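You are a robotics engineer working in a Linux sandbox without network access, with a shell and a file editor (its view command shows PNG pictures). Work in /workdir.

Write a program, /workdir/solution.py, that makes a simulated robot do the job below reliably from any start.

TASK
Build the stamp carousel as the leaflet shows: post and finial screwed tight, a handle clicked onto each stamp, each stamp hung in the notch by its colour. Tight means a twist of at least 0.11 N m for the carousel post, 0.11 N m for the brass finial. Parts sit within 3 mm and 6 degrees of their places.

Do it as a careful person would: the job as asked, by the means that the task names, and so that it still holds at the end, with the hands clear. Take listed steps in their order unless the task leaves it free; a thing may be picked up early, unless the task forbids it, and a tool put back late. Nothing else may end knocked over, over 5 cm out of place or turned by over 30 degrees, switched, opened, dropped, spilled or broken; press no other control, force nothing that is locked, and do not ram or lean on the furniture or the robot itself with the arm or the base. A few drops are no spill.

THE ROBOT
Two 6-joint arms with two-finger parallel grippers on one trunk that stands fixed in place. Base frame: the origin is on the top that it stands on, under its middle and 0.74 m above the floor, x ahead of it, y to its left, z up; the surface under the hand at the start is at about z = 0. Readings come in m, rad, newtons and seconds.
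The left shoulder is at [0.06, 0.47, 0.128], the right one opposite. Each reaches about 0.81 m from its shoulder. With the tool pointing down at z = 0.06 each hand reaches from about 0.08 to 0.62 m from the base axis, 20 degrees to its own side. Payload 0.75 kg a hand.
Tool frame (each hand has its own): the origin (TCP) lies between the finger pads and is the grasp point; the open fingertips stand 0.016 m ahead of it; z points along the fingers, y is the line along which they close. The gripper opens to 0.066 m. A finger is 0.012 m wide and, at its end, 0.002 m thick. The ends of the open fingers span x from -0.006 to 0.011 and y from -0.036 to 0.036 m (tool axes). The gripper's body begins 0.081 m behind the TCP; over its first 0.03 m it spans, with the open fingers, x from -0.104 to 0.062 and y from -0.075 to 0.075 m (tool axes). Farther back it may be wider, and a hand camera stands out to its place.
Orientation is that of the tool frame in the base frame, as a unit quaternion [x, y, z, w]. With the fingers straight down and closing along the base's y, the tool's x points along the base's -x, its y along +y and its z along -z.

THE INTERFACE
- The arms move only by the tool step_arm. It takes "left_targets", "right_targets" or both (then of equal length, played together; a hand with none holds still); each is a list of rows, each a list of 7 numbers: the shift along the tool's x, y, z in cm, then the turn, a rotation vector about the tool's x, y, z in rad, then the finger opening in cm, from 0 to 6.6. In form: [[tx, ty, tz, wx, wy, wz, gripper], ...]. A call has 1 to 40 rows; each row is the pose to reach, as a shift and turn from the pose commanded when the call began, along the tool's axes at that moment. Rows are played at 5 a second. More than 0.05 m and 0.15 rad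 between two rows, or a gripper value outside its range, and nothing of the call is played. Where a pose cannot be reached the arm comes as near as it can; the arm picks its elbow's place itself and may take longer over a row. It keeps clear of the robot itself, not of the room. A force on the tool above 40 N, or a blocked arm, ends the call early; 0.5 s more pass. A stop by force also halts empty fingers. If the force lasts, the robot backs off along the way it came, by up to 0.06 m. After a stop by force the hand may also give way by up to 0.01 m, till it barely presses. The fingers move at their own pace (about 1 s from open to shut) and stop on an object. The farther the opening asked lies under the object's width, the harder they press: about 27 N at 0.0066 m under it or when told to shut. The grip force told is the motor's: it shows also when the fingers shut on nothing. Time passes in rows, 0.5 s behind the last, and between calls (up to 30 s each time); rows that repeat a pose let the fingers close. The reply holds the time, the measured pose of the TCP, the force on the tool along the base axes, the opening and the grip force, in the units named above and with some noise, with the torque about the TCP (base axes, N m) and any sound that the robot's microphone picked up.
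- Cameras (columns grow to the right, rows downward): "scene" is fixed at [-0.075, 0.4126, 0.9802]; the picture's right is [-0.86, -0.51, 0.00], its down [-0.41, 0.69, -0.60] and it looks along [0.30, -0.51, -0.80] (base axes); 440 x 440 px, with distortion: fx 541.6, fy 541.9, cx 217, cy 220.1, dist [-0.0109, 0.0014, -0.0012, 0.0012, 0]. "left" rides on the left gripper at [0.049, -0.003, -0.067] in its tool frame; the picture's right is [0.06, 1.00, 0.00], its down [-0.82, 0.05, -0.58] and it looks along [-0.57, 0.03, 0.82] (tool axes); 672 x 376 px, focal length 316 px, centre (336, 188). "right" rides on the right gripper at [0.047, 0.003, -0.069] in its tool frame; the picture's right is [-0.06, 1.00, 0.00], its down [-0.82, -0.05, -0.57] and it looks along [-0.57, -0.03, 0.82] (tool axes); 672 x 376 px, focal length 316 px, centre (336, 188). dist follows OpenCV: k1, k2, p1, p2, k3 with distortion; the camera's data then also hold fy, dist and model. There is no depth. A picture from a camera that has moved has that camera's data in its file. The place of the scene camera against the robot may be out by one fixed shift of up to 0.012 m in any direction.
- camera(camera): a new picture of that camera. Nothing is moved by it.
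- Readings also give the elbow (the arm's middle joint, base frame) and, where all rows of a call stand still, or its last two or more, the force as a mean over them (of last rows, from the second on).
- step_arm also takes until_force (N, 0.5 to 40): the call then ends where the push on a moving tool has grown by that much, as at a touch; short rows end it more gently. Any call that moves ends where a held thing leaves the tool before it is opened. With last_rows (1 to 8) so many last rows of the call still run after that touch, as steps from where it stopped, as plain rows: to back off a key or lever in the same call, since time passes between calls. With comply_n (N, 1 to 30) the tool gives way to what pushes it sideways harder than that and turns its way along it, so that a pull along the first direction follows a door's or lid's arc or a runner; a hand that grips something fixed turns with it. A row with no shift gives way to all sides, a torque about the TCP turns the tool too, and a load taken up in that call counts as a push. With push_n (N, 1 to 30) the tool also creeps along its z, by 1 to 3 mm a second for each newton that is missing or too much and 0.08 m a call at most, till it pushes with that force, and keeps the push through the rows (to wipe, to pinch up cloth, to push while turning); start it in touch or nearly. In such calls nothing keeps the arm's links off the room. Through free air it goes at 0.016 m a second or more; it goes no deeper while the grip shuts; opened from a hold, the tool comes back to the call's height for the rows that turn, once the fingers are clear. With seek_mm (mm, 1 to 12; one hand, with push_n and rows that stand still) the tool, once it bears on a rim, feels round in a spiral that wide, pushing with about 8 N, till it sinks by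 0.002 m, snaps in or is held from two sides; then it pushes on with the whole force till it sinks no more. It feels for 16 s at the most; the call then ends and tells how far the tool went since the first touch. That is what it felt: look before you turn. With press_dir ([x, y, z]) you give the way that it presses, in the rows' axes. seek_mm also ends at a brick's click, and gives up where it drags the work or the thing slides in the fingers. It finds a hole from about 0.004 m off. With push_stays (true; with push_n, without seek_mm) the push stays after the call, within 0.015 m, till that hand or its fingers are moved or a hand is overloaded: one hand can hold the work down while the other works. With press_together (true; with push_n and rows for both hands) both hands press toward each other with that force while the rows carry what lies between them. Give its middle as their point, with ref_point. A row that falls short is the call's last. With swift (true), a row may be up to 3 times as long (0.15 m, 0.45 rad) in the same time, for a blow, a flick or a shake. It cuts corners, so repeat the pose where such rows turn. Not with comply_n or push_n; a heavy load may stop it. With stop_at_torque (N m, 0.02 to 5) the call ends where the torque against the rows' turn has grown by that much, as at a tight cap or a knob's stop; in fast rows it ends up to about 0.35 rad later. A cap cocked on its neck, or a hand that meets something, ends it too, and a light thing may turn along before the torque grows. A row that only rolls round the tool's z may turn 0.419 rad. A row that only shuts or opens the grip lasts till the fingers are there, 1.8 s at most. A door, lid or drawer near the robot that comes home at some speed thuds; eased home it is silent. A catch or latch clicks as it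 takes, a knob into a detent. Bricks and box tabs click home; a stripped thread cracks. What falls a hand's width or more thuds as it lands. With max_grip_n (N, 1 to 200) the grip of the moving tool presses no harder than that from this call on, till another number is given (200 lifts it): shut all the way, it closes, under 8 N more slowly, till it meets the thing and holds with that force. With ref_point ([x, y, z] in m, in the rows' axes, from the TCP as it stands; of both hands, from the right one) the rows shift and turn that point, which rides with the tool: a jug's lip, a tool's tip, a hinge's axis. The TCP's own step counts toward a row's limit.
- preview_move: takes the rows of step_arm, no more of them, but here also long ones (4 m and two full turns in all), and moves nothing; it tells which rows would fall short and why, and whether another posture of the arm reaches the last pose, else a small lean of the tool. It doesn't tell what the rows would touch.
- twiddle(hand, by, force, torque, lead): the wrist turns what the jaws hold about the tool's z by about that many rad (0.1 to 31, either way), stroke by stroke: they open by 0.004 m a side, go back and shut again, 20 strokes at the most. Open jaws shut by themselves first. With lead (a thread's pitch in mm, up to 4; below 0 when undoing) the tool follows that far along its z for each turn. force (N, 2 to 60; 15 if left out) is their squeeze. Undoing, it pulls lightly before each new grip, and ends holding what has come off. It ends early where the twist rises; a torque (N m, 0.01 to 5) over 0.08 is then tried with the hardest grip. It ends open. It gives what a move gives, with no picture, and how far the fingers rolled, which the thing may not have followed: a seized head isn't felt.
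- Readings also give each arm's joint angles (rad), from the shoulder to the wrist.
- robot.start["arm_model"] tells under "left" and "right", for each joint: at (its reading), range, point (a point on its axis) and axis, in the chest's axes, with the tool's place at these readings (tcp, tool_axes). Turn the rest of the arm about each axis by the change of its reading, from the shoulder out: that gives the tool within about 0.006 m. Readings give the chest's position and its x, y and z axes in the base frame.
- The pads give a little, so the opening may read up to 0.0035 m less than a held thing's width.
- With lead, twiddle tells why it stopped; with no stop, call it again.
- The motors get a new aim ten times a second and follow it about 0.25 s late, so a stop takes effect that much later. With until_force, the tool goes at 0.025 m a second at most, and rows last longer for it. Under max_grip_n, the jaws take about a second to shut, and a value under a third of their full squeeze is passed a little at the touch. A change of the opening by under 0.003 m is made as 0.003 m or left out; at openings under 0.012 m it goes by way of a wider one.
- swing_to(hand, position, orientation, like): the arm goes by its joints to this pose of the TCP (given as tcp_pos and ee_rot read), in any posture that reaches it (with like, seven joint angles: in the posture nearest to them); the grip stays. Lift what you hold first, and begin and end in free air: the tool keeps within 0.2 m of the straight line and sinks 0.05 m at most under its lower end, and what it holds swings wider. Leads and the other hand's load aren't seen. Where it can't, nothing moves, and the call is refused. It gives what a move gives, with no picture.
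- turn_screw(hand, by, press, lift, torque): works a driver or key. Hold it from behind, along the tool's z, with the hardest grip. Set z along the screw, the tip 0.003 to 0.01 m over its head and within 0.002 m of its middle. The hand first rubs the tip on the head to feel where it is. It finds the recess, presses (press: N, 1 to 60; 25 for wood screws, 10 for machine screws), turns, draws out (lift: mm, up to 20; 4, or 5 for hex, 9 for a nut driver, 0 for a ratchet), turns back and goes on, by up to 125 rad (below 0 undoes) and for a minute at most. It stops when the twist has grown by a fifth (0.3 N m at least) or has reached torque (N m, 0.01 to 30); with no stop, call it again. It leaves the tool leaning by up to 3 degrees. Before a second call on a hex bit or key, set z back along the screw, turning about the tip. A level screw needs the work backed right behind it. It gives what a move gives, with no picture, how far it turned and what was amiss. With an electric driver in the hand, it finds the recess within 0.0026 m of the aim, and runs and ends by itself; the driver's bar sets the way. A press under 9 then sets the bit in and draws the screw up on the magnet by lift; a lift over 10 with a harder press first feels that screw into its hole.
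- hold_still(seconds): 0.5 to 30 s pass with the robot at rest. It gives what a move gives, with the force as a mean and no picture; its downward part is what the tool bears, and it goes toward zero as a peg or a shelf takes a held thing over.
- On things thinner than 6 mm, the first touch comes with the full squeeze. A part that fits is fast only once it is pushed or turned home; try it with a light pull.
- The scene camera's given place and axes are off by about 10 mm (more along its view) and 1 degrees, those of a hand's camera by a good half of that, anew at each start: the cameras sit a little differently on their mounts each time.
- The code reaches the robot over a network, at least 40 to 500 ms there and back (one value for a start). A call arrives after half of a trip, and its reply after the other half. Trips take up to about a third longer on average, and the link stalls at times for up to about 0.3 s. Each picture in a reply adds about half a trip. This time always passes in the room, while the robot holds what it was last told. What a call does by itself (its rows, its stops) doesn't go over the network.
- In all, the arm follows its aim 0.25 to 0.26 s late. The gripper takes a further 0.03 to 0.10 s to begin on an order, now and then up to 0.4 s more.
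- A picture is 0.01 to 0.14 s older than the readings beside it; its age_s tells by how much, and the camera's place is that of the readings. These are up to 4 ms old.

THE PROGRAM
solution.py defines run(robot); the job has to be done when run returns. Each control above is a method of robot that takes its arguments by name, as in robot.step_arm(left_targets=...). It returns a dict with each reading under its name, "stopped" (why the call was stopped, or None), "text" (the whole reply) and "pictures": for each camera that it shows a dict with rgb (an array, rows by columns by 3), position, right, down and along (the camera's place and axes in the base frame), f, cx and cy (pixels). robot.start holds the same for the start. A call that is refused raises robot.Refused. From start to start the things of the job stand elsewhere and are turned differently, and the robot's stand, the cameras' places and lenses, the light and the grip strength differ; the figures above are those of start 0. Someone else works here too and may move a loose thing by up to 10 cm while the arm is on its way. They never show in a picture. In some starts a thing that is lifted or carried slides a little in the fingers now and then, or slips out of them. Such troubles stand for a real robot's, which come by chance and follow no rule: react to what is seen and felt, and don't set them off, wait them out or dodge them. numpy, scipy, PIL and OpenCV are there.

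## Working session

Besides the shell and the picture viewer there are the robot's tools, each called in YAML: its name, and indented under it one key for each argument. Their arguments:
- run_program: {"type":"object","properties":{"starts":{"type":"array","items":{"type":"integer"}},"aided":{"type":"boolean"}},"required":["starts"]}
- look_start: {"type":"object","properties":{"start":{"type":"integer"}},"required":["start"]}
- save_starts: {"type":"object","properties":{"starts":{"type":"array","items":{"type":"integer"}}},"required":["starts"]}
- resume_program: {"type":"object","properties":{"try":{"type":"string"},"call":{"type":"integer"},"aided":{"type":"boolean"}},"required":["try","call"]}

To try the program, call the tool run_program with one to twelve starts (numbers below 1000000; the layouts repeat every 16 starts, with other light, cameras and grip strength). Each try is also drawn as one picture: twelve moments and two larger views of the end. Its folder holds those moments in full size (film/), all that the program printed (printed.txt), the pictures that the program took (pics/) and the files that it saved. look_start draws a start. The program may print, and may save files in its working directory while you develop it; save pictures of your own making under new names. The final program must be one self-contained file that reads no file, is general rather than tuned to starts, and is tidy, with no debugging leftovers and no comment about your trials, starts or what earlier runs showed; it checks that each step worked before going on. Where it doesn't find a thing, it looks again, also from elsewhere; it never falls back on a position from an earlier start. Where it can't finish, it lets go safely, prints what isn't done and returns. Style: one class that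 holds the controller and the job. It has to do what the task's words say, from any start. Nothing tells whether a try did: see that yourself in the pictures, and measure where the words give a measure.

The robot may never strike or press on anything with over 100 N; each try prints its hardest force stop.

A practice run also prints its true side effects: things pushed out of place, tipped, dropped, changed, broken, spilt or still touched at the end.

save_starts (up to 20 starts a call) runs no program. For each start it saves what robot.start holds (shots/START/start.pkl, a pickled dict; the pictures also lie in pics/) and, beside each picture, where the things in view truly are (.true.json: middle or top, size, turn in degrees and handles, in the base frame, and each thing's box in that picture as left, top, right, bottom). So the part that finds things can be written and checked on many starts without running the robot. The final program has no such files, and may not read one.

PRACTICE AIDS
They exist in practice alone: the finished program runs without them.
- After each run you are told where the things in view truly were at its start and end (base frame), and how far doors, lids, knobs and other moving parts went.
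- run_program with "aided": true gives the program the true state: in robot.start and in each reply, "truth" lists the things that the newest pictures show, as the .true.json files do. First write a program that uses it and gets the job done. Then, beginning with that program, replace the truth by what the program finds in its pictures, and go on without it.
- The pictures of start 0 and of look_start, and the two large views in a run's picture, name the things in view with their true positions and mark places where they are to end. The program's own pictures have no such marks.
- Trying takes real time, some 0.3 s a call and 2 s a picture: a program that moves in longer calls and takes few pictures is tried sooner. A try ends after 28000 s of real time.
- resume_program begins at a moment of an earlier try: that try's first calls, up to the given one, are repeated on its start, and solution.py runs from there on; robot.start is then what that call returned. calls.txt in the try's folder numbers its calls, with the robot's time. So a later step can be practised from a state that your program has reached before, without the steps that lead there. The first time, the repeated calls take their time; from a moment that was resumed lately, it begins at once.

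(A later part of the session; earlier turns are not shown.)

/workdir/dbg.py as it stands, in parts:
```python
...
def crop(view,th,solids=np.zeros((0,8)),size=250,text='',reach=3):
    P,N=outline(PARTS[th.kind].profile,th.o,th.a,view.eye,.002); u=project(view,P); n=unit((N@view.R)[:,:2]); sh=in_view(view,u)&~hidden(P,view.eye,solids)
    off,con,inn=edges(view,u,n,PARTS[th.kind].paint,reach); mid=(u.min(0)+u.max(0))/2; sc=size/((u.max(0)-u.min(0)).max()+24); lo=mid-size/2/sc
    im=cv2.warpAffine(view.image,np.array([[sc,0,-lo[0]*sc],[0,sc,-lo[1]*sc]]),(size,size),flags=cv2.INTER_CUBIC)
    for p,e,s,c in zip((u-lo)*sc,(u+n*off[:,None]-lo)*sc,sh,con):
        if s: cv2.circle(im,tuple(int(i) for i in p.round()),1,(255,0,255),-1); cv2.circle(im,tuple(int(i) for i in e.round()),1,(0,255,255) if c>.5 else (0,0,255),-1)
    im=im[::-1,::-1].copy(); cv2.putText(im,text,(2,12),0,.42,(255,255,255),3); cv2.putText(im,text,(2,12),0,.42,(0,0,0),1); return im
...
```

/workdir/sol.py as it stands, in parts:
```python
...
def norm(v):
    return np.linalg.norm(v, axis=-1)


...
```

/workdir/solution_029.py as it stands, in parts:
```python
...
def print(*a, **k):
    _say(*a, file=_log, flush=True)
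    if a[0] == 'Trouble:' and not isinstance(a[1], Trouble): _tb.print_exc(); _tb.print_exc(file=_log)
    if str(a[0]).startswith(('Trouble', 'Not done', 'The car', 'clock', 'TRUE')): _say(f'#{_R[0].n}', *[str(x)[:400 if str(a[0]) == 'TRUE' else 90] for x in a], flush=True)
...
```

run_program:
  starts: [145,146,147,148,300005,50006,60007,70009,80011,90013,100014,200015]

```text
start 145: the program ran to its end; ended at 1029 s after 800 calls; force stops 0; side effects: none; picture: runs/046_start145/film.png
truly, at the start (base frame, m): carousel foot middle [0.341, -0.211, 0.019], turned -11.0 degrees; carousel wheel middle [0.391, -0.445, 0.012], turned -170.0 degrees; red stamp block middle [0.184, -0.231, 0.015], turned -75.0 degrees; yellow stamp block middle [0.228, 0.069, 0.015], turned 19.0 degrees; green stamp block middle [0.315, 0.077, 0.015], turned 34.0 degrees; blue stamp block middle [0.602, 0.069, 0.015], turned 142.0 degrees; purple stamp block middle [0.203, -0.052, 0.015], turned 68.0 degrees; pink stamp block middle [0.265, -0.103, 0.015], turned 86.0 degrees; carousel post middle [0.254, -0.358, 0.053], turned 59.0 degrees; brass finial middle [0.201, -0.319, 0.014], turned -26.0 degrees; stamp handle middle [0.351, 0.085, 0.012], turned -28.0 degrees; stamp handle middle [0.366, -0.025, 0.012], turned -18.0 degrees; stamp handle middle [0.421, -0.105, 0.011], turned -82.0 degrees; stamp handle middle [0.48, 0.06, 0.038], turned 90.0 degrees; stamp handle middle [0.48, 0.005, 0.038], turned 90.0 degrees; stamp handle middle [0.516, -0.076, 0.011], turned -28.0 degrees
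truly, at the end (base frame, m): carousel foot middle [0.341, -0.21, 0.019], turned -12.0 degrees; carousel wheel middle [0.34, -0.21, 0.108], turned -137.0 degrees; red stamp block middle [0.301, -0.168, 0.062], turned 166.0 degrees; yellow stamp block middle [0.283, -0.223, 0.062], turned 35.0 degrees; green stamp block middle [0.322, -0.265, 0.062], turned -105.0 degrees; blue stamp block middle [0.379, -0.253, 0.062], turned 152.0 degrees; purple stamp block middle [0.396, -0.197, 0.062], turned -103.0 degrees; pink stamp block middle [0.357, -0.155, 0.062], turned -90.0 degrees; brass finial middle [0.341, -0.21, 0.134], turned 132.0 degrees; stamp handle middle [0.322, -0.265, 0.094], turned -89.0 degrees; stamp handle middle [0.397, -0.197, 0.094], turned 157.0 degrees; stamp handle middle [0.357, -0.155, 0.094], turned -95.0 degrees; stamp handle middle [0.283, -0.223, 0.094], turned -162.0 degrees; stamp handle middle [0.301, -0.168, 0.094], turned -151.0 degrees; stamp handle middle [0.379, -0.253, 0.094], turned 49.0 degrees; iron chase middle [0.332, 0.405, 0.009], turned -90.0 degrees
The carousel is built.

start 146: the program ran to its end; ended at 1032 s after 850 calls; force stops 0; side effects: none; picture: runs/046_start146/film.png
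truly, at the start (base frame, m): carousel foot middle [0.424, -0.227, 0.019], turned -18.0 degrees; carousel wheel middle [0.386, -0.415, 0.012], turned 172.0 degrees; red stamp block middle [0.536, 0.141, 0.015], turned 84.0 degrees; yellow stamp block middle [0.254, -0.129, 0.015], turned -54.0 degrees; green stamp block middle [0.192, -0.112, 0.015], turned -99.0 degrees; blue stamp block middle [0.203, -0.023, 0.015], turned -138.0 degrees; purple stamp block middle [0.185, 0.083, 0.015], turned -139.0 degrees; pink stamp block middle [0.351, 0.196, 0.015], turned 58.0 degrees; carousel post middle [0.149, -0.212, 0.053], turned 75.0 degrees; brass finial middle [0.265, -0.336, 0.014], turned 75.0 degrees; stamp handle middle [0.346, 0.126, 0.019], turned 39.0 degrees; stamp handle middle [0.305, 0.053, 0.012], turned 173.0 degrees; stamp handle middle [0.335, -0.055, 0.011], turned -95.0 degrees; stamp handle middle [0.418, 0.105, 0.038], turned 97.0 degrees; stamp handle middle [0.424, 0.05, 0.038], turned 97.0 degrees; stamp handle middle [0.448, -0.091, 0.011], turned -63.0 degrees
truly, at the end (base frame, m): carousel foot middle [0.423, -0.226, 0.019], turned -22.0 degrees; carousel wheel middle [0.423, -0.226, 0.108], turned -163.0 degrees; yellow stamp block middle [0.367, -0.214, 0.062], turned -110.0 degrees; green stamp block middle [0.384, -0.269, 0.062], turned 19.0 degrees; blue stamp block middle [0.439, -0.281, 0.062], turned -82.0 degrees; pink stamp block middle [0.462, -0.184, 0.062], turned -7.0 degrees; stamp handle middle [0.439, -0.281, 0.094], turned 90.0 degrees; stamp handle middle [0.367, -0.214, 0.094], turned 169.0 degrees; stamp handle middle [0.406, -0.169, 0.094], turned 7.0 degrees; stamp handle middle [0.462, -0.184, 0.094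], turned 77.0 degrees; iron chase middle [0.332, 0.455, 0.009], turned -90.0 degrees; letter t block middle [0.265, 0.32, 0.012], turned -86.0 degrees; letter y block middle [0.34, 0.32, 0.012], turned -93.0 degrees; red wedge middle [0.415, 0.32, 0.011], turned -96.0 degrees; letter u block middle [0.265, 0.255, 0.012], turned -88.0 degrees; letter a block middle [0.34, 0.255, 0.012], turned -83.0 degrees
The carousel is built.

start 147: the program ran to its end; ended at 1230 s after 876 calls; force stops 0; side effects: none; picture: runs/046_start147/film.png
truly, at the start (base frame, m): carousel foot middle [0.357, -0.179, 0.019], turned -93.0 degrees; carousel wheel middle [0.355, -0.38, 0.012], turned -45.0 degrees; red stamp block middle [0.282, 0.123, 0.015], turned 125.0 degrees; yellow stamp block middle [0.341, 0.059, 0.015], turned 76.0 degrees; green stamp block middle [0.214, 0.065, 0.015], turned 141.0 degrees; blue stamp block middle [0.172, -0.173, 0.015], turned -10.0 degrees; purple stamp block middle [0.231, -0.077, 0.015], turned -168.0 degrees; pink stamp block middle [0.479, -0.154, 0.015], turned 9.0 degrees; carousel post middle [0.181, -0.26, 0.053], turned 66.0 degrees; brass finial middle [0.083, -0.303, 0.014], turned 61.0 degrees; stamp handle middle [0.423, 0.116, 0.016], turned 1.0 degrees; stamp handle middle [0.428, 0.045, 0.021], turned 84.0 degrees; stamp handle middle [0.412, -0.035, 0.022], turned -42.0 degrees; stamp handle middle [0.485, 0.201, 0.011], turned 120.0 degrees; stamp handle middle [0.506, 0.005, 0.016], turned -55.0 degrees; stamp handle middle [0.518, -0.027, 0.016], turned 19.0 degrees
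truly, at the end (base frame, m): carousel foot middle [0.357, -0.179, 0.019], turned -93.0 degrees; carousel wheel middle [0.357, -0.179, 0.108], turned -14.0 degrees; red stamp block middle [0.344, -0.235, 0.062], turned 91.0 degrees; blue stamp block middle [0.371, -0.124, 0.062], turned 158.0 degrees; purple stamp block middle [0.316, -0.14, 0.062], turned -60.0 degrees; pink stamp block middle [0.302, -0.195, 0.062], turned -2.0 degrees; brass finial middle [0.357, -0.179, 0.134], turned -163.0 degrees; stamp handle middle [0.399, -0.22, 0.094], turned 131.0 degrees; stamp handle middle [0.371, -0.124, 0.094], turned -115.0 degrees; stamp handle middle [0.344, -0.235, 0.094], turned 83.0 degrees; stamp handle middle [0.412, -0.163, 0.094], turned -177.0 degrees; stamp handle middle [0.316, -0.14, 0.094], turned 149.0 degrees; stamp handle middle [0.302, -0.195, 0.094], turned -86.0 degrees; iron chase middle [0.332, 0.455, 0.009], turned -90.0 degrees; letter t block middle [0.265, 0.32, 0.012], turned -86.0 degrees; letter y block middle [0.34, 0.32, 0.012], turned -93.0 degrees
The carousel is built.

start 148: the program ran to its end; ended at 1132 s after 940 calls; force stops 0; side effects: none; picture: runs/046_start148/film.png
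truly, at the start (base frame, m): carousel foot middle [0.24, -0.161, 0.019], turned -129.0 degrees; carousel wheel middle [0.375, -0.399, 0.012], turned 97.0 degrees; red stamp block middle [0.178, 0.119, 0.015], turned -166.0 degrees; yellow stamp block middle [0.558, 0.163, 0.015], turned 166.0 degrees; green stamp block middle [0.279, 0.038, 0.015], turned -120.0 degrees; blue stamp block middle [0.436, -0.231, 0.015], turned 88.0 degrees; purple stamp block middle [0.195, -0.029, 0.015], turned 157.0 degrees; pink stamp block middle [0.27, 0.173, 0.015], turned -80.0 degrees; carousel post middle [0.245, -0.302, 0.053], turned 85.0 degrees; brass finial middle [0.184, -0.363, 0.014], turned 149.0 degrees; stamp handle middle [0.342, 0.13, 0.011], turned 109.0 degrees; stamp handle middle [0.391, 0.061, 0.038], turned 82.0 degrees; stamp handle middle [0.315, -0.028, 0.011], turned 60.0 degrees; stamp handle middle [0.447, 0.104, 0.021], turned 127.0 degrees; stamp handle middle [0.46, 0.045, 0.022], turned 19.0 degrees; stamp handle middle [0.474, -0.108, 0.011], turned -42.0 degrees
truly, at the end (base frame, m): carousel foot middle [0.239, -0.158, 0.019], turned -131.0 degrees; carousel wheel middle [0.239, -0.158, 0.108], turned 147.0 degrees; red stamp block middle [0.27, -0.11, 0.062], turned 174.0 degrees; yellow stamp block middle [0.213, -0.106, 0.062], turned -54.0 degrees; green stamp block middle [0.181, -0.155, 0.062], turned 27.0 degrees; blue stamp block middle [0.207, -0.206, 0.062], turned -34.0 degrees; purple stamp block middle [0.265, -0.209, 0.062], turned -42.0 degrees; pink stamp block middle [0.296, -0.162, 0.062], turned 82.0 degrees; carousel post middle [0.239, -0.158, 0.079], turned 92.0 degrees; brass finial middle [0.239, -0.158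, 0.134], turned -142.0 degrees; stamp handle middle [0.296, -0.162, 0.094], turned -169.0 degrees; stamp handle middle [0.27, -0.11, 0.094], turned -5.0 degrees; stamp handle middle [0.207, -0.206, 0.094], turned -132.0 degrees; stamp handle middle [0.181, -0.155, 0.094], turned -46.0 degrees; stamp handle middle [0.213, -0.106, 0.094], turned -71.0 degrees; stamp handle middle [0.265, -0.209, 0.094], turned -93.0 degrees
Trouble: the right arm was stopped: out of reach
The carousel is built.

start 300005: the program ran to its end; ended at 1055 s after 837 calls; force stops 0; side effects: none; picture: runs/046_start300005/film.png
truly, at the start (base frame, m): carousel foot middle [0.372, -0.137, 0.019], turned 5.0 degrees; carousel wheel middle [0.364, -0.301, 0.012], turned -84.0 degrees; red stamp block middle [0.564, 0.164, 0.015], turned -110.0 degrees; yellow stamp block middle [0.134, 0.093, 0.015], turned -128.0 degrees; green stamp block middle [0.289, 0.141, 0.015], turned 129.0 degrees; blue stamp block middle [0.288, 0.027, 0.015], turned 13.0 degrees; purple stamp block middle [0.487, -0.153, 0.015], turned 56.0 degrees; pink stamp block middle [0.212, -0.113, 0.015], turned -23.0 degrees; carousel post middle [0.176, -0.261, 0.053], turned 83.0 degrees; brass finial middle [0.219, -0.337, 0.014], turned -141.0 degrees; stamp handle middle [0.383, 0.202, 0.011], turned -169.0 degrees; stamp handle middle [0.388, 0.061, 0.019], turned 125.0 degrees; stamp handle middle [0.365, -0.027, 0.012], turned -120.0 degrees; stamp handle middle [0.493, 0.106, 0.022], turned 56.0 degrees; stamp handle middle [0.48, 0.055, 0.038], turned 90.0 degrees; stamp handle middle [0.48, 0.0, 0.038], turned 90.0 degrees
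truly, at the end (base frame, m): carousel foot middle [0.372, -0.137, 0.019], turned 18.0 degrees; carousel wheel middle [0.372, -0.137, 0.108], turned -66.0 degrees; red stamp block middle [0.319, -0.161, 0.062], turned 27.0 degrees; yellow stamp block middle [0.366, -0.194, 0.062], turned 28.0 degrees; pink stamp block middle [0.325, -0.104, 0.062], turned 20.0 degrees; carousel post middle [0.372, -0.137, 0.079], turned -169.0 degrees; brass finial middle [0.372, -0.137, 0.134], turned 23.0 degrees; stamp handle middle [0.378, -0.08, 0.094], turned -129.0 degrees; stamp handle middle [0.424, -0.113, 0.094], turned 163.0 degrees; stamp handle middle [0.319, -0.161, 0.094], turned -20.0 degrees; stamp handle middle [0.325, -0.104, 0.094], turned -25.0 degrees; stamp handle middle [0.418, -0.171, 0.094], turned 22.0 degrees; iron chase middle [0.332, 0.455, 0.009], turned -90.0 degrees; letter t block middle [0.265, 0.32, 0.012], turned -86.0 degrees; letter y block middle [0.34, 0.32, 0.012], turned -93.0 degrees; red wedge middle [0.415, 0.32, 0.011], turned -96.0 degrees
Trouble: the blue is not where it was
The carousel is built.

start 50006: the program ran to its end; ended at 1082 s after 820 calls; force stops 0; side effects: none; picture: runs/046_start50006/film.png
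truly, at the start (base frame, m): carousel foot middle [0.344, -0.138, 0.019], turned -106.0 degrees; carousel wheel middle [0.336, -0.422, 0.012], turned 14.0 degrees; red stamp block middle [0.298, 0.117, 0.015], turned 171.0 degrees; yellow stamp block middle [0.274, -0.005, 0.015], turned -92.0 degrees; green stamp block middle [0.121, -0.008, 0.015], turned 99.0 degrees; blue stamp block middle [0.303, 0.185, 0.015], turned 7.0 degrees; purple stamp block middle [0.2, 0.043, 0.015], turned -124.0 degrees; pink stamp block middle [0.175, -0.104, 0.015], turned -178.0 degrees; carousel post middle [0.175, -0.192, 0.053], turned 118.0 degrees; brass finial middle [0.071, -0.184, 0.014], turned -110.0 degrees; stamp handle middle [0.385, 0.191, 0.012], turned -77.0 degrees; stamp handle middle [0.362, 0.076, 0.012], turned 135.0 degrees; stamp handle middle [0.367, -0.006, 0.011], turned -128.0 degrees; stamp handle middle [0.47, 0.097, 0.022], turned -63.0 degrees; stamp handle middle [0.443, 0.031, 0.022], turned 23.0 degrees; stamp handle middle [0.455, -0.093, 0.012], turned -117.0 degrees
truly, at the end (base frame, m): carousel foot middle [0.345, -0.137, 0.019], turned -107.0 degrees; carousel wheel middle [0.345, -0.137, 0.108], turned 35.0 degrees; blue stamp block middle [0.312, -0.09, 0.062], turned 171.0 degrees; purple stamp block middle [0.288, -0.142, 0.062], turned -101.0 degrees; pink stamp block middle [0.32, -0.189, 0.062], turned 164.0 degrees; brass finial middle [0.345, -0.137, 0.134], turned 4.0 degrees; stamp handle middle [0.403, -0.133, 0.094], turned 132.0 degrees; stamp handle middle [0.32, -0.189, 0.094], turned 17.0 degrees; stamp handle middle [0.369, -0.085, 0.094], turned -14.0 degrees; stamp handle middle [0.312, -0.09, 0.094], turned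 135.0 degrees; iron chase middle [0.332, 0.455, 0.009], turned -90.0 degrees; letter t block middle [0.265, 0.32, 0.012], turned -86.0 degrees; letter y block middle [0.34, 0.32, 0.012], turned -93.0 degrees; red wedge middle [0.415, 0.32, 0.011], turned -96.0 degrees; letter u block middle [0.265, 0.255, 0.012], turned -88.0 degrees; letter a block middle [0.34, 0.255, 0.012], turned -83.0 degrees
Trouble: the wheel is not where it was
The carousel is built.

start 60007: the program ran to its end; ended at 1325 s after 844 calls; force stops 0; side effects: none; picture: runs/046_start60007/film.png
truly, at the start (base frame, m): carousel foot middle [0.335, -0.145, 0.019], turned -90.0 degrees; carousel wheel middle [0.36, -0.338, 0.012], turned -91.0 degrees; red stamp block middle [0.325, 0.2, 0.015], turned -172.0 degrees; yellow stamp block middle [0.218, 0.009, 0.015], turned 20.0 degrees; green stamp block middle [0.35, -0.03, 0.015], turned 73.0 degrees; blue stamp block middle [0.433, -0.072, 0.015], turned 81.0 degrees; purple stamp block middle [0.181, 0.078, 0.015], turned -51.0 degrees; pink stamp block middle [0.465, -0.222, 0.015], turned 14.0 degrees; carousel post middle [0.189, -0.209, 0.053], turned 73.0 degrees; brass finial middle [0.075, -0.181, 0.014], turned 83.0 degrees; stamp handle middle [0.36, 0.114, 0.011], turned -7.0 degrees; stamp handle middle [0.42, 0.055, 0.038], turned 90.0 degrees; stamp handle middle [0.455, -0.044, 0.011], turned -78.0 degrees; stamp handle middle [0.48, 0.183, 0.011], turned -119.0 degrees; stamp handle middle [0.48, 0.055, 0.038], turned 90.0 degrees; stamp handle middle [0.508, -0.065, 0.011], turned -55.0 degrees
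truly, at the end (base frame, m): carousel foot middle [0.335, -0.145, 0.019], turned -91.0 degrees; carousel wheel middle [0.335, -0.145, 0.108], turned -59.0 degrees; red stamp block middle [0.285, -0.176, 0.062], turned -101.0 degrees; yellow stamp block middle [0.335, -0.203, 0.062], turned 117.0 degrees; pink stamp block middle [0.284, -0.117, 0.062], turned -173.0 degrees; carousel post middle [0.335, -0.145, 0.079], turned 47.0 degrees; brass finial middle [0.335, -0.145, 0.134], turned -160.0 degrees; stamp handle middle [0.385, -0.172, 0.094], turned 134.0 degrees; stamp handle middle [0.285, -0.176, 0.094], turned 113.0 degrees; stamp handle middle [0.334, -0.087, 0.094], turned 135.0 degrees; stamp handle middle [0.384, -0.115, 0.094], turned -170.0 degrees; stamp handle middle [0.335, -0.203, 0.094], turned -174.0 degrees; stamp handle middle [0.284, -0.117, 0.094], turned -171.0 degrees; iron chase middle [0.332, 0.455, 0.009], turned -90.0 degrees; letter y block middle [0.34, 0.32, 0.012], turned -93.0 degrees; letter t block middle [0.265, 0.32, 0.012], turned -86.0 degrees
The carousel is built.

start 70009: the program ran to its end; ended at 1277 s after 990 calls; force stops 0; side effects: none; picture: runs/046_start70009/film.png
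truly, at the start (base frame, m): carousel foot middle [0.3, -0.111, 0.019], turned -95.0 degrees; carousel wheel middle [0.309, -0.332, 0.012], turned 94.0 degrees; red stamp block middle [0.182, 0.163, 0.015], turned 36.0 degrees; yellow stamp block middle [0.445, 0.225, 0.015], turned -133.0 degrees; green stamp block middle [0.061, -0.155, 0.015], turned -68.0 degrees; blue stamp block middle [0.439, 0.109, 0.015], turned -150.0 degrees; purple stamp block middle [0.404, -0.193, 0.015], turned 72.0 degrees; pink stamp block middle [0.148, 0.004, 0.015], turned 29.0 degrees; carousel post middle [0.127, -0.197, 0.053], turned 87.0 degrees; brass finial middle [0.174, -0.4, 0.014], turned 137.0 degrees; stamp handle middle [0.309, 0.124, 0.019], turned 99.0 degrees; stamp handle middle [0.299, 0.052, 0.038], turned 96.0 degrees; stamp handle middle [0.32, 0.006, 0.022], turned 18.0 degrees; stamp handle middle [0.511, 0.129, 0.012], turned 5.0 degrees; stamp handle middle [0.359, 0.058, 0.038], turned 96.0 degrees; stamp handle middle [0.414, -0.012, 0.012], turned 147.0 degrees
truly, at the end (base frame, m): carousel foot middle [0.3, -0.111, 0.019], turned -95.0 degrees; carousel wheel middle [0.3, -0.111, 0.108], turned 107.0 degrees; red stamp block middle [0.355, -0.094, 0.062], turned -79.0 degrees; yellow stamp block middle [0.314, -0.055, 0.062], turned -87.0 degrees; green stamp block middle [0.258, -0.072, 0.062], turned -148.0 degrees; blue stamp block middle [0.245, -0.128, 0.062], turned 44.0 degrees; purple stamp block middle [0.286, -0.168, 0.062], turned -33.0 degrees; pink stamp block middle [0.342, -0.152, 0.062], turned -123.0 degrees; carousel post middle [0.3, -0.111, 0.079], turned 35.0 degrees; brass finial middle [0.3, -0.111, 0.134], turned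 -76.0 degrees; stamp handle middle [0.245, -0.128, 0.094], turned 18.0 degrees; stamp handle middle [0.314, -0.055, 0.094], turned 19.0 degrees; stamp handle middle [0.355, -0.094, 0.094], turned 167.0 degrees; stamp handle middle [0.342, -0.152, 0.094], turned -98.0 degrees; stamp handle middle [0.258, -0.072, 0.094], turned 30.0 degrees; stamp handle middle [0.286, -0.168, 0.094], turned 78.0 degrees
Trouble: the wheel is not where it was
Trouble: the stamp does not go into its notch
The carousel is built.

start 80011: the program ran to its end; ended at 1085 s after 839 calls; force stops 0; side effects: none; picture: runs/046_start80011/film.png
truly, at the start (base frame, m): carousel foot middle [0.216, -0.148, 0.019], turned 169.0 degrees; carousel wheel middle [0.365, -0.352, 0.012], turned 85.0 degrees; red stamp block middle [0.226, -0.015, 0.015], turned -167.0 degrees; yellow stamp block middle [0.351, -0.067, 0.015], turned 61.0 degrees; green stamp block middle [0.387, -0.174, 0.015], turned 74.0 degrees; blue stamp block middle [0.359, 0.189, 0.015], turned 7.0 degrees; purple stamp block middle [0.135, 0.078, 0.015], turned -112.0 degrees; pink stamp block middle [0.208, 0.055, 0.015], turned -149.0 degrees; carousel post middle [0.392, -0.236, 0.053], turned 90.0 degrees; brass finial middle [0.236, -0.317, 0.014], turned -179.0 degrees; stamp handle middle [0.412, 0.127, 0.021], turned 54.0 degrees; stamp handle middle [0.312, 0.076, 0.011], turned -174.0 degrees; stamp handle middle [0.307, -0.014, 0.012], turned 84.0 degrees; stamp handle middle [0.5, 0.138, 0.016], turned 84.0 degrees; stamp handle middle [0.465, 0.077, 0.022], turned 154.0 degrees; stamp handle middle [0.445, -0.07, 0.011], turned -28.0 degrees
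truly, at the end (base frame, m): carousel foot middle [0.216, -0.146, 0.019], turned 167.0 degrees; carousel wheel middle [0.216, -0.146, 0.108], turned 133.0 degrees; red stamp block middle [0.259, -0.106, 0.062], turned 175.0 degrees; yellow stamp block middle [0.204, -0.09, 0.062], turned -27.0 degrees; green stamp block middle [0.161, -0.13, 0.062], turned 19.0 degrees; blue stamp block middle [0.175, -0.186, 0.062], turned 96.0 degrees; purple stamp block middle [0.23, -0.203, 0.062], turned -83.0 degrees; pink stamp block middle [0.272, -0.162, 0.062], turned 77.0 degrees; carousel post middle [0.216, -0.146, 0.079], turned 115.0 degrees; brass finial middle [0.216, -0.146, 0.134], turned 16.0 degrees; stamp handle middle [0.175, -0.186, 0.094], turned 101.0 degrees; stamp handle middle [0.204, -0.09, 0.094], turned -27.0 degrees; stamp handle middle [0.272, -0.162, 0.094], turned -34.0 degrees; stamp handle middle [0.23, -0.203, 0.094], turned 149.0 degrees; stamp handle middle [0.161, -0.13, 0.094], turned -4.0 degrees; stamp handle middle [0.259, -0.106, 0.094], turned 71.0 degrees
The carousel is built.

start 90013: the program ran to its end; ended at 1164 s after 821 calls; force stops 0; side effects: none; picture: runs/046_start90013/film.png
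truly, at the start (base frame, m): carousel foot middle [0.427, -0.189, 0.019], turned 170.0 degrees; carousel wheel middle [0.391, -0.401, 0.012], turned -44.0 degrees; red stamp block middle [0.228, -0.061, 0.015], turned -27.0 degrees; yellow stamp block middle [0.304, -0.077, 0.015], turned -120.0 degrees; green stamp block middle [0.204, 0.151, 0.015], turned 159.0 degrees; blue stamp block middle [0.272, 0.132, 0.015], turned 17.0 degrees; purple stamp block middle [0.591, 0.145, 0.015], turned -150.0 degrees; pink stamp block middle [0.256, 0.045, 0.015], turned 60.0 degrees; carousel post middle [0.193, -0.176, 0.053], turned 127.0 degrees; stamp handle middle [0.409, 0.18, 0.011], turned 15.0 degrees; stamp handle middle [0.361, 0.109, 0.022], turned 80.0 degrees; stamp handle middle [0.372, -0.039, 0.011], turned -24.0 degrees; stamp handle middle [0.428, 0.124, 0.038], turned 90.0 degrees; stamp handle middle [0.446, 0.074, 0.021], turned 162.0 degrees; stamp handle middle [0.405, -0.019, 0.016], turned -154.0 degrees; peg board middle [0.398, 0.069, 0.009], turned -90.0 degrees
truly, at the end (base frame, m): carousel foot middle [0.424, -0.185, 0.019], turned 166.0 degrees; carousel wheel middle [0.424, -0.185, 0.108], turned -26.0 degrees; purple stamp block middle [0.392, -0.137, 0.062], turned 32.0 degrees; pink stamp block middle [0.367, -0.19, 0.062], turned -153.0 degrees; brass finial middle [0.424, -0.185, 0.134], turned -112.0 degrees; stamp handle middle [0.449, -0.133, 0.094], turned -124.0 degrees; stamp handle middle [0.367, -0.19, 0.094], turned -123.0 degrees; stamp handle middle [0.392, -0.137, 0.094], turned 117.0 degrees; iron chase middle [0.332, 0.455, 0.009], turned -90.0 degrees; letter t block middle [0.265, 0.32, 0.012], turned -86.0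 degrees; letter y block middle [0.34, 0.32, 0.012], turned -93.0 degrees; red wedge middle [0.415, 0.32, 0.011], turned -96.0 degrees; letter u block middle [0.265, 0.255, 0.012], turned -88.0 degrees; letter a block middle [0.34, 0.255, 0.012], turned -83.0 degrees; red wedge middle [0.415, 0.255, 0.011], turned -84.0 degrees; pencil box middle [0.19, -0.62, 0.01], turned -2.0 degrees
The carousel is built.

start 100014: the program ran to its end; ended at 1390 s after 914 calls; force stops 0; side effects: none; picture: runs/046_start100014/film.png
truly, at the start (base frame, m): carousel foot middle [0.378, -0.143, 0.019], turned -87.0 degrees; carousel wheel middle [0.348, -0.432, 0.012], turned 80.0 degrees; red stamp block middle [0.176, 0.213, 0.015], turned 116.0 degrees; yellow stamp block middle [0.148, 0.028, 0.015], turned -47.0 degrees; green stamp block middle [0.358, 0.185, 0.015], turned 165.0 degrees; blue stamp block middle [0.119, -0.069, 0.015], turned 8.0 degrees; purple stamp block middle [0.232, 0.028, 0.015], turned -153.0 degrees; pink stamp block middle [0.269, -0.283, 0.015], turned -10.0 degrees; carousel post middle [0.359, -0.311, 0.053], turned 53.0 degrees; brass finial middle [0.082, -0.35, 0.014], turned -89.0 degrees; stamp handle middle [0.362, 0.115, 0.011], turned 149.0 degrees; stamp handle middle [0.426, 0.065, 0.022], turned -90.0 degrees; stamp handle middle [0.351, 0.025, 0.011], turned -14.0 degrees; stamp handle middle [0.538, 0.109, 0.011], turned -122.0 degrees; stamp handle middle [0.48, 0.055, 0.038], turned 90.0 degrees; stamp handle middle [0.495, -0.066, 0.011], turned 40.0 degrees
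truly, at the end (base frame, m): carousel foot middle [0.379, -0.146, 0.019], turned -90.0 degrees; carousel wheel middle [0.379, -0.146, 0.108], turned 94.0 degrees; green stamp block middle [0.347, -0.097, 0.062], turned 29.0 degrees; blue stamp block middle [0.322, -0.151, 0.062], turned -19.0 degrees; purple stamp block middle [0.354, -0.197, 0.062], turned -160.0 degrees; pink stamp block middle [0.412, -0.194, 0.062], turned 49.0 degrees; brass finial middle [0.379, -0.146, 0.134], turned -147.0 degrees; stamp handle middle [0.347, -0.097, 0.094], turned 29.0 degrees; stamp handle middle [0.322, -0.151, 0.094], turned -8.0 degrees; stamp handle middle [0.412, -0.194, 0.094], turned -40.0 degrees; stamp handle middle [0.354, -0.197, 0.094], turned 27.0 degrees; stamp handle middle [0.405, -0.093, 0.094], turned -84.0 degrees; stamp handle middle [0.437, -0.142, 0.094], turned 97.0 degrees; iron chase middle [0.332, 0.455, 0.009], turned -90.0 degrees; letter t block middle [0.265, 0.32, 0.012], turned -86.0 degrees; letter y block middle [0.34, 0.32, 0.012], turned -93.0 degrees
Trouble: the wheel has slipped out of the hand
Trouble: the finial has slipped out of the hand
Trouble: the handle has slipped out of the hand
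The carousel is built.

start 200015: the program ran to its end; ended at 1061 s after 841 calls; force stops 0; side effects: none; picture: runs/046_start200015/film.png
truly, at the start (base frame, m): carousel foot middle [0.105, -0.16, 0.019], turned 177.0 degrees; carousel wheel middle [0.37, -0.342, 0.012], turned -3.0 degrees; red stamp block middle [0.359, -0.184, 0.015], turned -17.0 degrees; yellow stamp block middle [0.55, 0.065, 0.015], turned -146.0 degrees; green stamp block middle [0.238, -0.197, 0.015], turned -65.0 degrees; blue stamp block middle [0.288, 0.141, 0.015], turned 38.0 degrees; purple stamp block middle [0.109, 0.01, 0.015], turned 149.0 degrees; pink stamp block middle [0.262, -0.096, 0.015], turned 4.0 degrees; carousel post middle [0.219, -0.316, 0.053], turned 66.0 degrees; brass finial middle [0.13, -0.367, 0.014], turned -161.0 degrees; stamp handle middle [0.331, 0.108, 0.011], turned -96.0 degrees; stamp handle middle [0.286, 0.005, 0.012], turned -21.0 degrees; stamp handle middle [0.354, -0.103, 0.011], turned 48.0 degrees; stamp handle middle [0.404, 0.114, 0.012], turned 137.0 degrees; stamp handle middle [0.437, 0.048, 0.022], turned 111.0 degrees; stamp handle middle [0.419, -0.109, 0.011], turned -121.0 degrees
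truly, at the end (base frame, m): carousel foot middle [0.206, -0.154, 0.019], turned 165.0 degrees; carousel wheel middle [0.206, -0.154, 0.108], turned 42.0 degrees; red stamp block middle [0.244, -0.196, 0.062], turned 42.0 degrees; yellow stamp block middle [0.262, -0.141, 0.062], turned 132.0 degrees; green stamp block middle [0.224, -0.099, 0.062], turned 135.0 degrees; blue stamp block middle [0.167, -0.112, 0.062], turned 108.0 degrees; purple stamp block middle [0.15, -0.167, 0.062], turned -163.0 degrees; pink stamp block middle [0.189, -0.209, 0.062], turned -2.0 degrees; brass finial middle [0.206, -0.154, 0.134], turned -40.0 degrees; stamp handle middle [0.224, -0.099, 0.094], turned -45.0 degrees; stamp handle middle [0.15, -0.167, 0.094], turned -170.0 degrees; stamp handle middle [0.262, -0.141, 0.094], turned -4.0 degrees; stamp handle middle [0.244, -0.196, 0.094], turned 123.0 degrees; stamp handle middle [0.189, -0.209, 0.094], turned 84.0 degrees; stamp handle middle [0.167, -0.112, 0.094], turned 158.0 degrees; iron chase middle [0.282, 0.405, 0.009], turned -90.0 degrees
The carousel is built.
```

```bash
cd /workdir && python3 - <<'EOF'
from PIL import Image, ImageDraw
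import glob
ns=[145,146,147,148,300005,50006,60007,70009,80011,90013,100014,200015]
M=Image.new('RGB',(4*400,3*300)); N=Image.new('RGB',(4*400,3*400))
for i,n in enumerate(ns):
    r=f'runs/046_start{n}'
    f=sorted(glob.glob(r+'/pics/*right.png'),key=lambda s:int(s.split('/')[-1].split('_')[0]))[-2]
    im=Image.open(f).convert('RGB').crop((136,0,536,300)); ImageDraw.Draw(im).text((4,4),str(n),fill=(255,0,0)); M.paste(im,(i%4*400,i//4*300))
    im=Image.open(sorted(glob.glob(r+'/film/*'))[-1]).convert('RGB').crop((120,0,520,400)); ImageDraw.Draw(im).text((4,4),str(n),fill=(255,0,0)); N.paste(im,(i%4*400,i//4*400))
M.save('v/m.png'); N.save('v/m2.png')
EOF
cat > /tmp/chk.py <<'EOF'
import numpy as np
D={145:((340,-210),-137,[(322,-265),(397,-197),(357,-155),(283,-223),(301,-168),(379,-253)],dict(r=(301,-168),y=(283,-223),g=(322,-265),b=(379,-253),p=(396,-197),k=(357,-155))),
146:((423,-226),-163,[(439,-281),(367,-214),(406,-169),(462,-184)],dict(y=(367,-214),g=(384,-269),b=(439,-281),k=(462,-184))),
147:((357,-179),-14,[(399,-220),(371,-124),(344,-235),(412,-163),(316,-140),(302,-195)],dict(r=(344,-235),b=(371,-124),p=(316,-140),k=(302,-195))),
148:((239,-158),147,[(296,-162),(270,-110),(207,-206),(181,-155),(213,-106),(265,-209)],dict(r=(270,-110),y=(213,-106),g=(181,-155),b=(207,-206),p=(265,-209),k=(296,-162))),
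300005:((372,-137),-66,[(378,-80),(424,-113),(319,-161),(325,-104),(418,-171)],dict(r=(319,-161),y=(366,-194),k=(325,-104))),
50006:((345,-137),35,[(403,-133),(320,-189),(369,-85),(312,-90)],dict(b=(312,-90),p=(288,-142),k=(320,-189))),
60007:((335,-145),-59,[(385,-172),(285,-176),(334,-87),(384,-115),(335,-203),(284,-117)],dict(r=(285,-176),y=(335,-203),k=(284,-117))),
70009:((300,-111),107,[(245,-128),(314,-55),(355,-94),(342,-152),(258,-72),(286,-168)],dict(r=(355,-94),y=(314,-55),g=(258,-72),b=(245,-128),p=(286,-168),k=(342,-152))),
80011:((216,-146),133,[(175,-186),(204,-90),(272,-162),(230,-203),(161,-130),(259,-106)],dict(r=(259,-106),y=(204,-90),g=(161,-130),b=(175,-186),p=(230,-203),k=(272,-162))),
90013:((424,-185),-26,[(449,-133),(367,-190),(392,-137)],dict(p=(392,-137),k=(367,-190))),
100014:((379,-146),94,[(347,-97),(322,-151),(412,-194),(354,-197),(405,-93),(437,-142)],dict(g=(347,-97),b=(322,-151),p=(354,-197),k=(412,-194))),
200015:((206,-154),42,[(224,-99),(150,-167),(262,-141),(244,-196),(189,-209),(167,-112)],dict(r=(244,-196),y=(262,-141),g=(224,-99),b=(167,-112),p=(150,-167),k=(189,-209)))}
for n,(c,t,H,B) in D.items():
    N=np.array(c)+58*np.array([[np.cos(a),np.sin(a)] for a in np.radians(t-90+60*np.arange(6))])
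    dh=[np.linalg.norm(N-h,axis=1).min() for h in H]; db=[np.linalg.norm(N['rygbpk'.index(k)]-p) for k,p in B.items()]
    print(n,len(H),'handles, worst %.1f mm;'%max(dh),len(B),'blocks at own colour, worst %.1f mm'%max(db))
EOF
python3 /tmp/chk.py
for r in 046_start148 046_start100014; do python3 - $r <<'EOF'
import sys
L=[l.split() for l in open(f'/workdir/runs/{sys.argv[1]}/calls.txt') if l[0].isdigit()]
runs=[];k=0
for i,l in enumerate(L[:450]):
    if l[3]=='step_arm': k+=1
    else:
        if k>=8: runs.append((int(L[i-k][0]),int(L[i-1][0]),L[i-1][1]))
        k=0
print(sys.argv[1],runs)
EOF
done; for r in 117 133; do grep -A14 "tighten finial" runs/045_start$r/trace.log | grep -o "tq [-0-9.]*" | tr '\n' ' '; echo; done
```

```text
145 6 handles, worst 1.1 mm; 6 blocks at own colour, worst 1.1 mm
146 4 handles, worst 1.5 mm; 4 blocks at own colour, worst 1.2 mm
147 6 handles, worst 1.5 mm; 4 blocks at own colour, worst 1.5 mm
148 6 handles, worst 1.3 mm; 6 blocks at own colour, worst 1.3 mm
300005 5 handles, worst 1.1 mm; 3 blocks at own colour, worst 1.1 mm
50006 4 handles, worst 1.1 mm; 3 blocks at own colour, worst 0.8 mm
60007 6 handles, worst 1.3 mm; 3 blocks at own colour, worst 1.2 mm
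70009 6 handles, worst 1.5 mm; 6 blocks at own colour, worst 1.5 mm
80011 6 handles, worst 1.5 mm; 6 blocks at own colour, worst 1.5 mm
90013 3 handles, worst 1.3 mm; 2 blocks at own colour, worst 1.3 mm
100014 6 handles, worst 1.3 mm; 4 blocks at own colour, worst 1.3 mm
200015 6 handles, worst 1.4 mm; 6 blocks at own colour, worst 1.4 mm
046_start148 [(64, 72, '101.6'), (90, 98, '137.0'), (100, 111, '150.3'), (135, 144, '185.0'), (196, 205, '238.0'), (326, 333, '370.9'), (335, 342, '384.7'), (360, 367, '421.7'), (377, 384, '444.0'), (386, 396, '455.5')]
046_start100014 [(75, 82, '150.5'), (84, 91, '167.0'), (101, 108, '194.0'), (110, 122, '211.4'), (128, 137, '233.9'), (189, 199, '324.8'), (207, 215, '356.5'), (275, 282, '456.3'), (292, 299, '485.0'), (309, 317, '514.7'), (319, 326, '528.1'), (328, 343, '547.9'), (391, 402, '635.7')]
tq -0.02 tq 0.26 tq 0.17 tq 0.14 tq 0.1 tq 0.0 tq 0.12 tq 0.19 tq 0.21 tq 0.35 
tq 0.01 tq 0.01 tq 0.05 tq 0.07 tq 0.05 tq 0.02 tq 0.04 tq 0.03 tq 0.0 tq 0.04 tq -0.01 tq 0.1 tq 0.0 tq 0.2 tq 0.23 tq 0.19 tq 0.23 tq 0.23 tq 0.24 tq 0.35 
```

View /workdir/v/m.png

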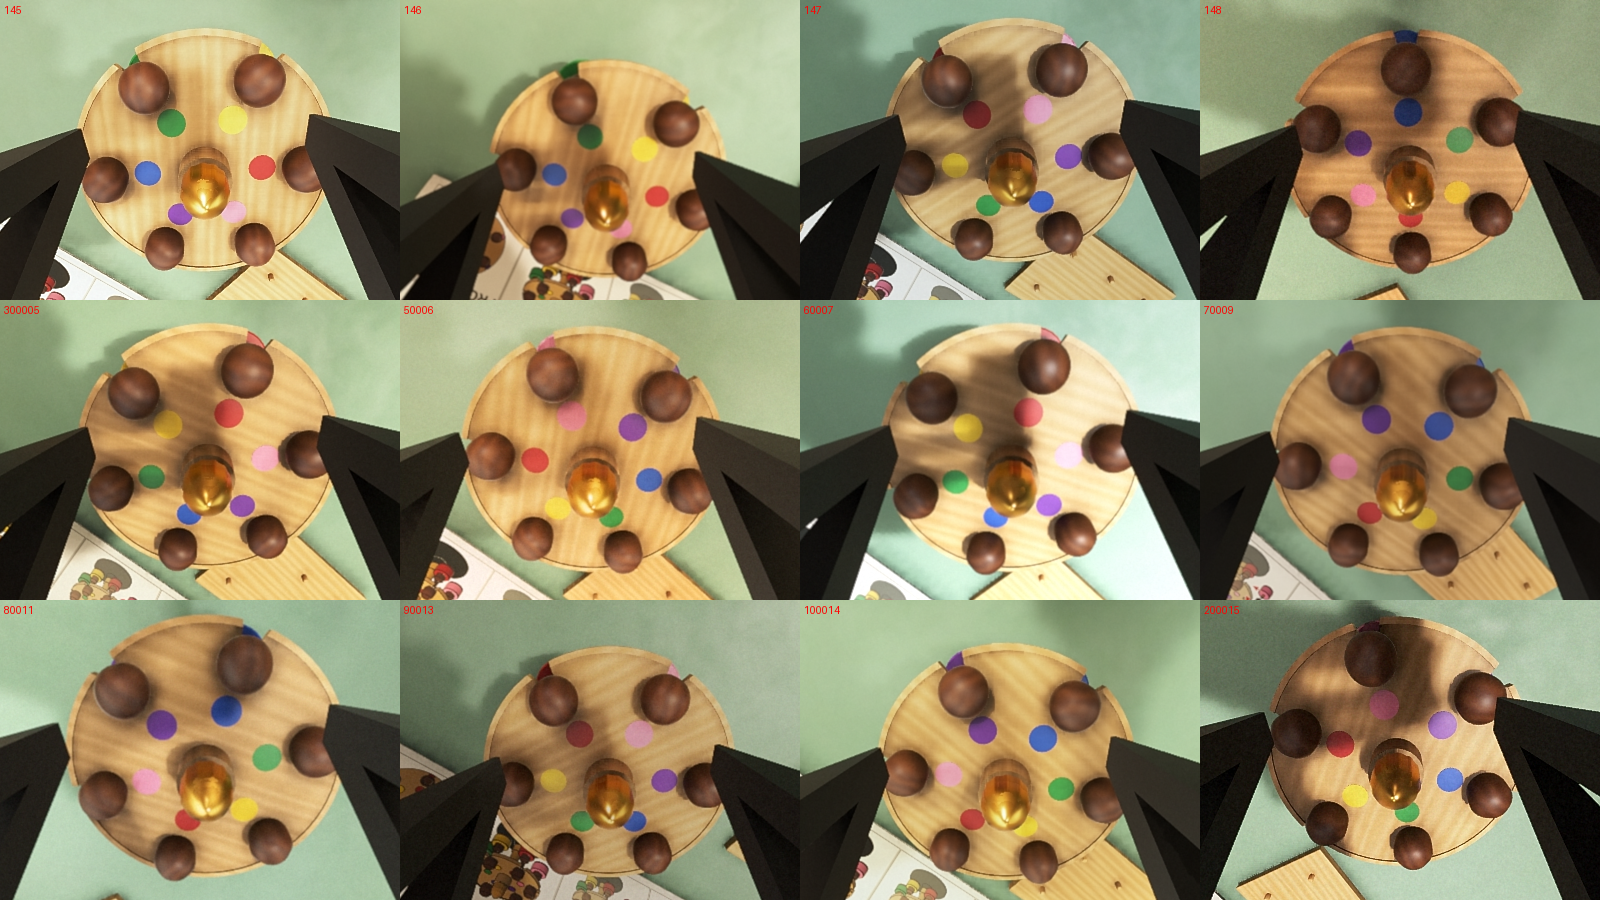

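View /workdir/v/m2.png

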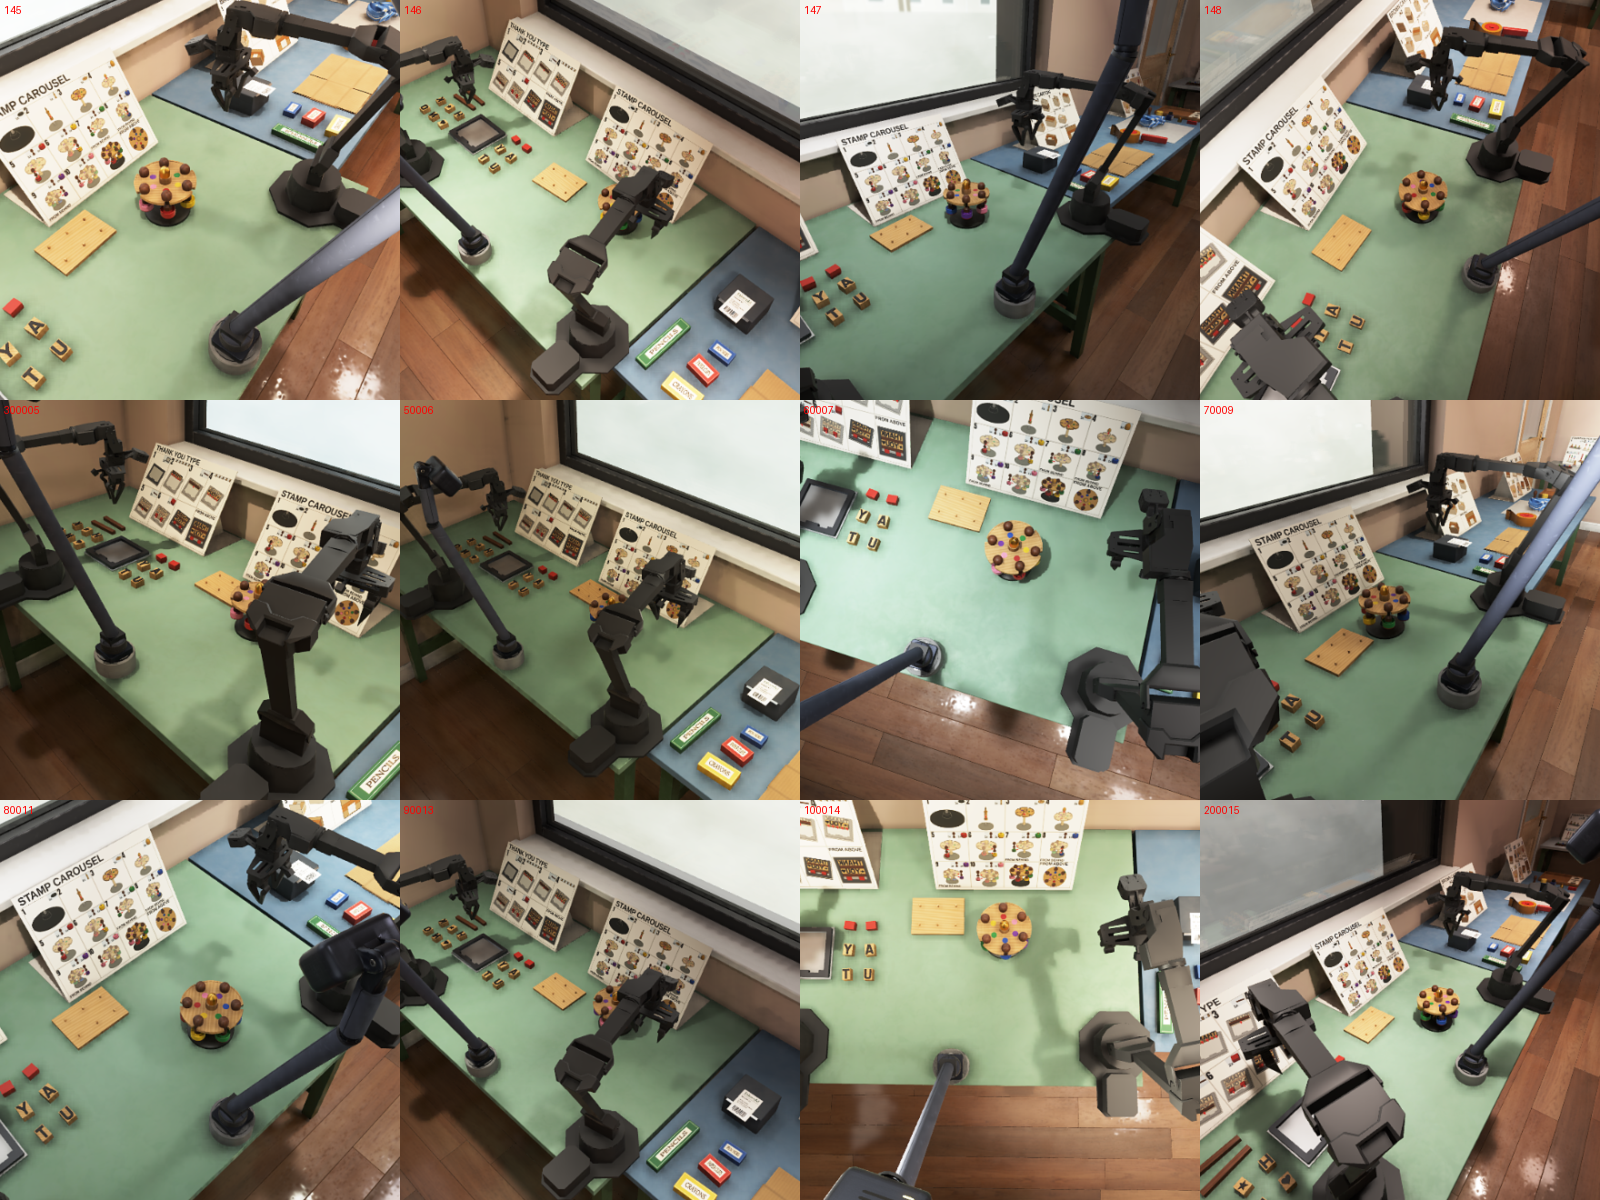

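```bash
cd /workdir && cat > solution.py <<'EOF'
def run(robot):
    r = robot.start
    print('at start: torque', r['right_torque'][2], 'width', r['right_grip_width'], 'tcp', r['right_tcp_pos'])
    out = []
    for k in range(16):
        r = robot.step_arm(right_targets=[[0, 0, 0, 0, 0, -.02, 0], [0, 0, 0, 0, 0, -.04, 0]])
        out.append(r['right_torque'][2])
    print('undo', out)
EOF
```

```text
(no output)
```

resume_program:
  try: "046_start148"
  call: 391

```text
start 148: the program ran to its end; ended at 466 s after 16 calls; force stops 0; side effects: carousel finial is still touched; picture: runs/047_start148/film.png
truly, at the start (base frame, m): carousel foot middle [0.24, -0.161, 0.019], turned -129.0 degrees; carousel wheel middle [0.375, -0.399, 0.012], turned 97.0 degrees; red stamp block middle [0.178, 0.119, 0.015], turned -166.0 degrees; yellow stamp block middle [0.558, 0.163, 0.015], turned 166.0 degrees; green stamp block middle [0.279, 0.038, 0.015], turned -120.0 degrees; blue stamp block middle [0.436, -0.231, 0.015], turned 88.0 degrees; purple stamp block middle [0.195, -0.029, 0.015], turned 157.0 degrees; pink stamp block middle [0.27, 0.173, 0.015], turned -80.0 degrees; carousel post middle [0.245, -0.302, 0.053], turned 85.0 degrees; brass finial middle [0.184, -0.363, 0.014], turned 149.0 degrees; stamp handle middle [0.342, 0.13, 0.011], turned 109.0 degrees; stamp handle middle [0.391, 0.061, 0.038], turned 82.0 degrees; stamp handle middle [0.315, -0.028, 0.011], turned 60.0 degrees; stamp handle middle [0.447, 0.104, 0.021], turned 127.0 degrees; stamp handle middle [0.46, 0.045, 0.022], turned 19.0 degrees; stamp handle middle [0.474, -0.108, 0.011], turned -42.0 degrees
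truly, at the end (base frame, m): carousel foot middle [0.239, -0.158, 0.019], turned -130.0 degrees; carousel wheel middle [0.239, -0.159, 0.108], turned 145.0 degrees; red stamp block middle [0.178, 0.119, 0.015], turned -166.0 degrees; yellow stamp block middle [0.558, 0.163, 0.015], turned 166.0 degrees; green stamp block middle [0.279, 0.038, 0.015], turned -120.0 degrees; blue stamp block middle [0.436, -0.231, 0.015], turned 88.0 degrees; purple stamp block middle [0.195, -0.029, 0.015], turned 157.0 degrees; pink stamp block middle [0.27, 0.173, 0.015], turned -80.0 degrees; brass finial middle [0.239, -0.159, 0.134], turned -123.0 degrees; stamp handle middle [0.342, 0.13, 0.011], turned 109.0 degrees; stamp handle middle [0.391, 0.061, 0.038], turned 82.0 degrees; stamp handle middle [0.315, -0.028, 0.011], turned 60.0 degrees; stamp handle middle [0.447, 0.104, 0.021], turned 127.0 degrees; stamp handle middle [0.46, 0.045, 0.022], turned 19.0 degrees; stamp handle middle [0.474, -0.108, 0.011], turned -42.0 degrees; iron chase middle [0.332, 0.455, 0.009], turned -90.0 degrees
at start: torque 0.33 width 0.024 tcp [0.2436, -0.1675, 0.1393]
undo [0.07, -0.13, -0.15, -0.16, -0.14, 0.02, -0.12, -0.22, -0.25, -0.23, -0.25, -0.18, -0.2, -0.17, -0.16, -0.12]
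```

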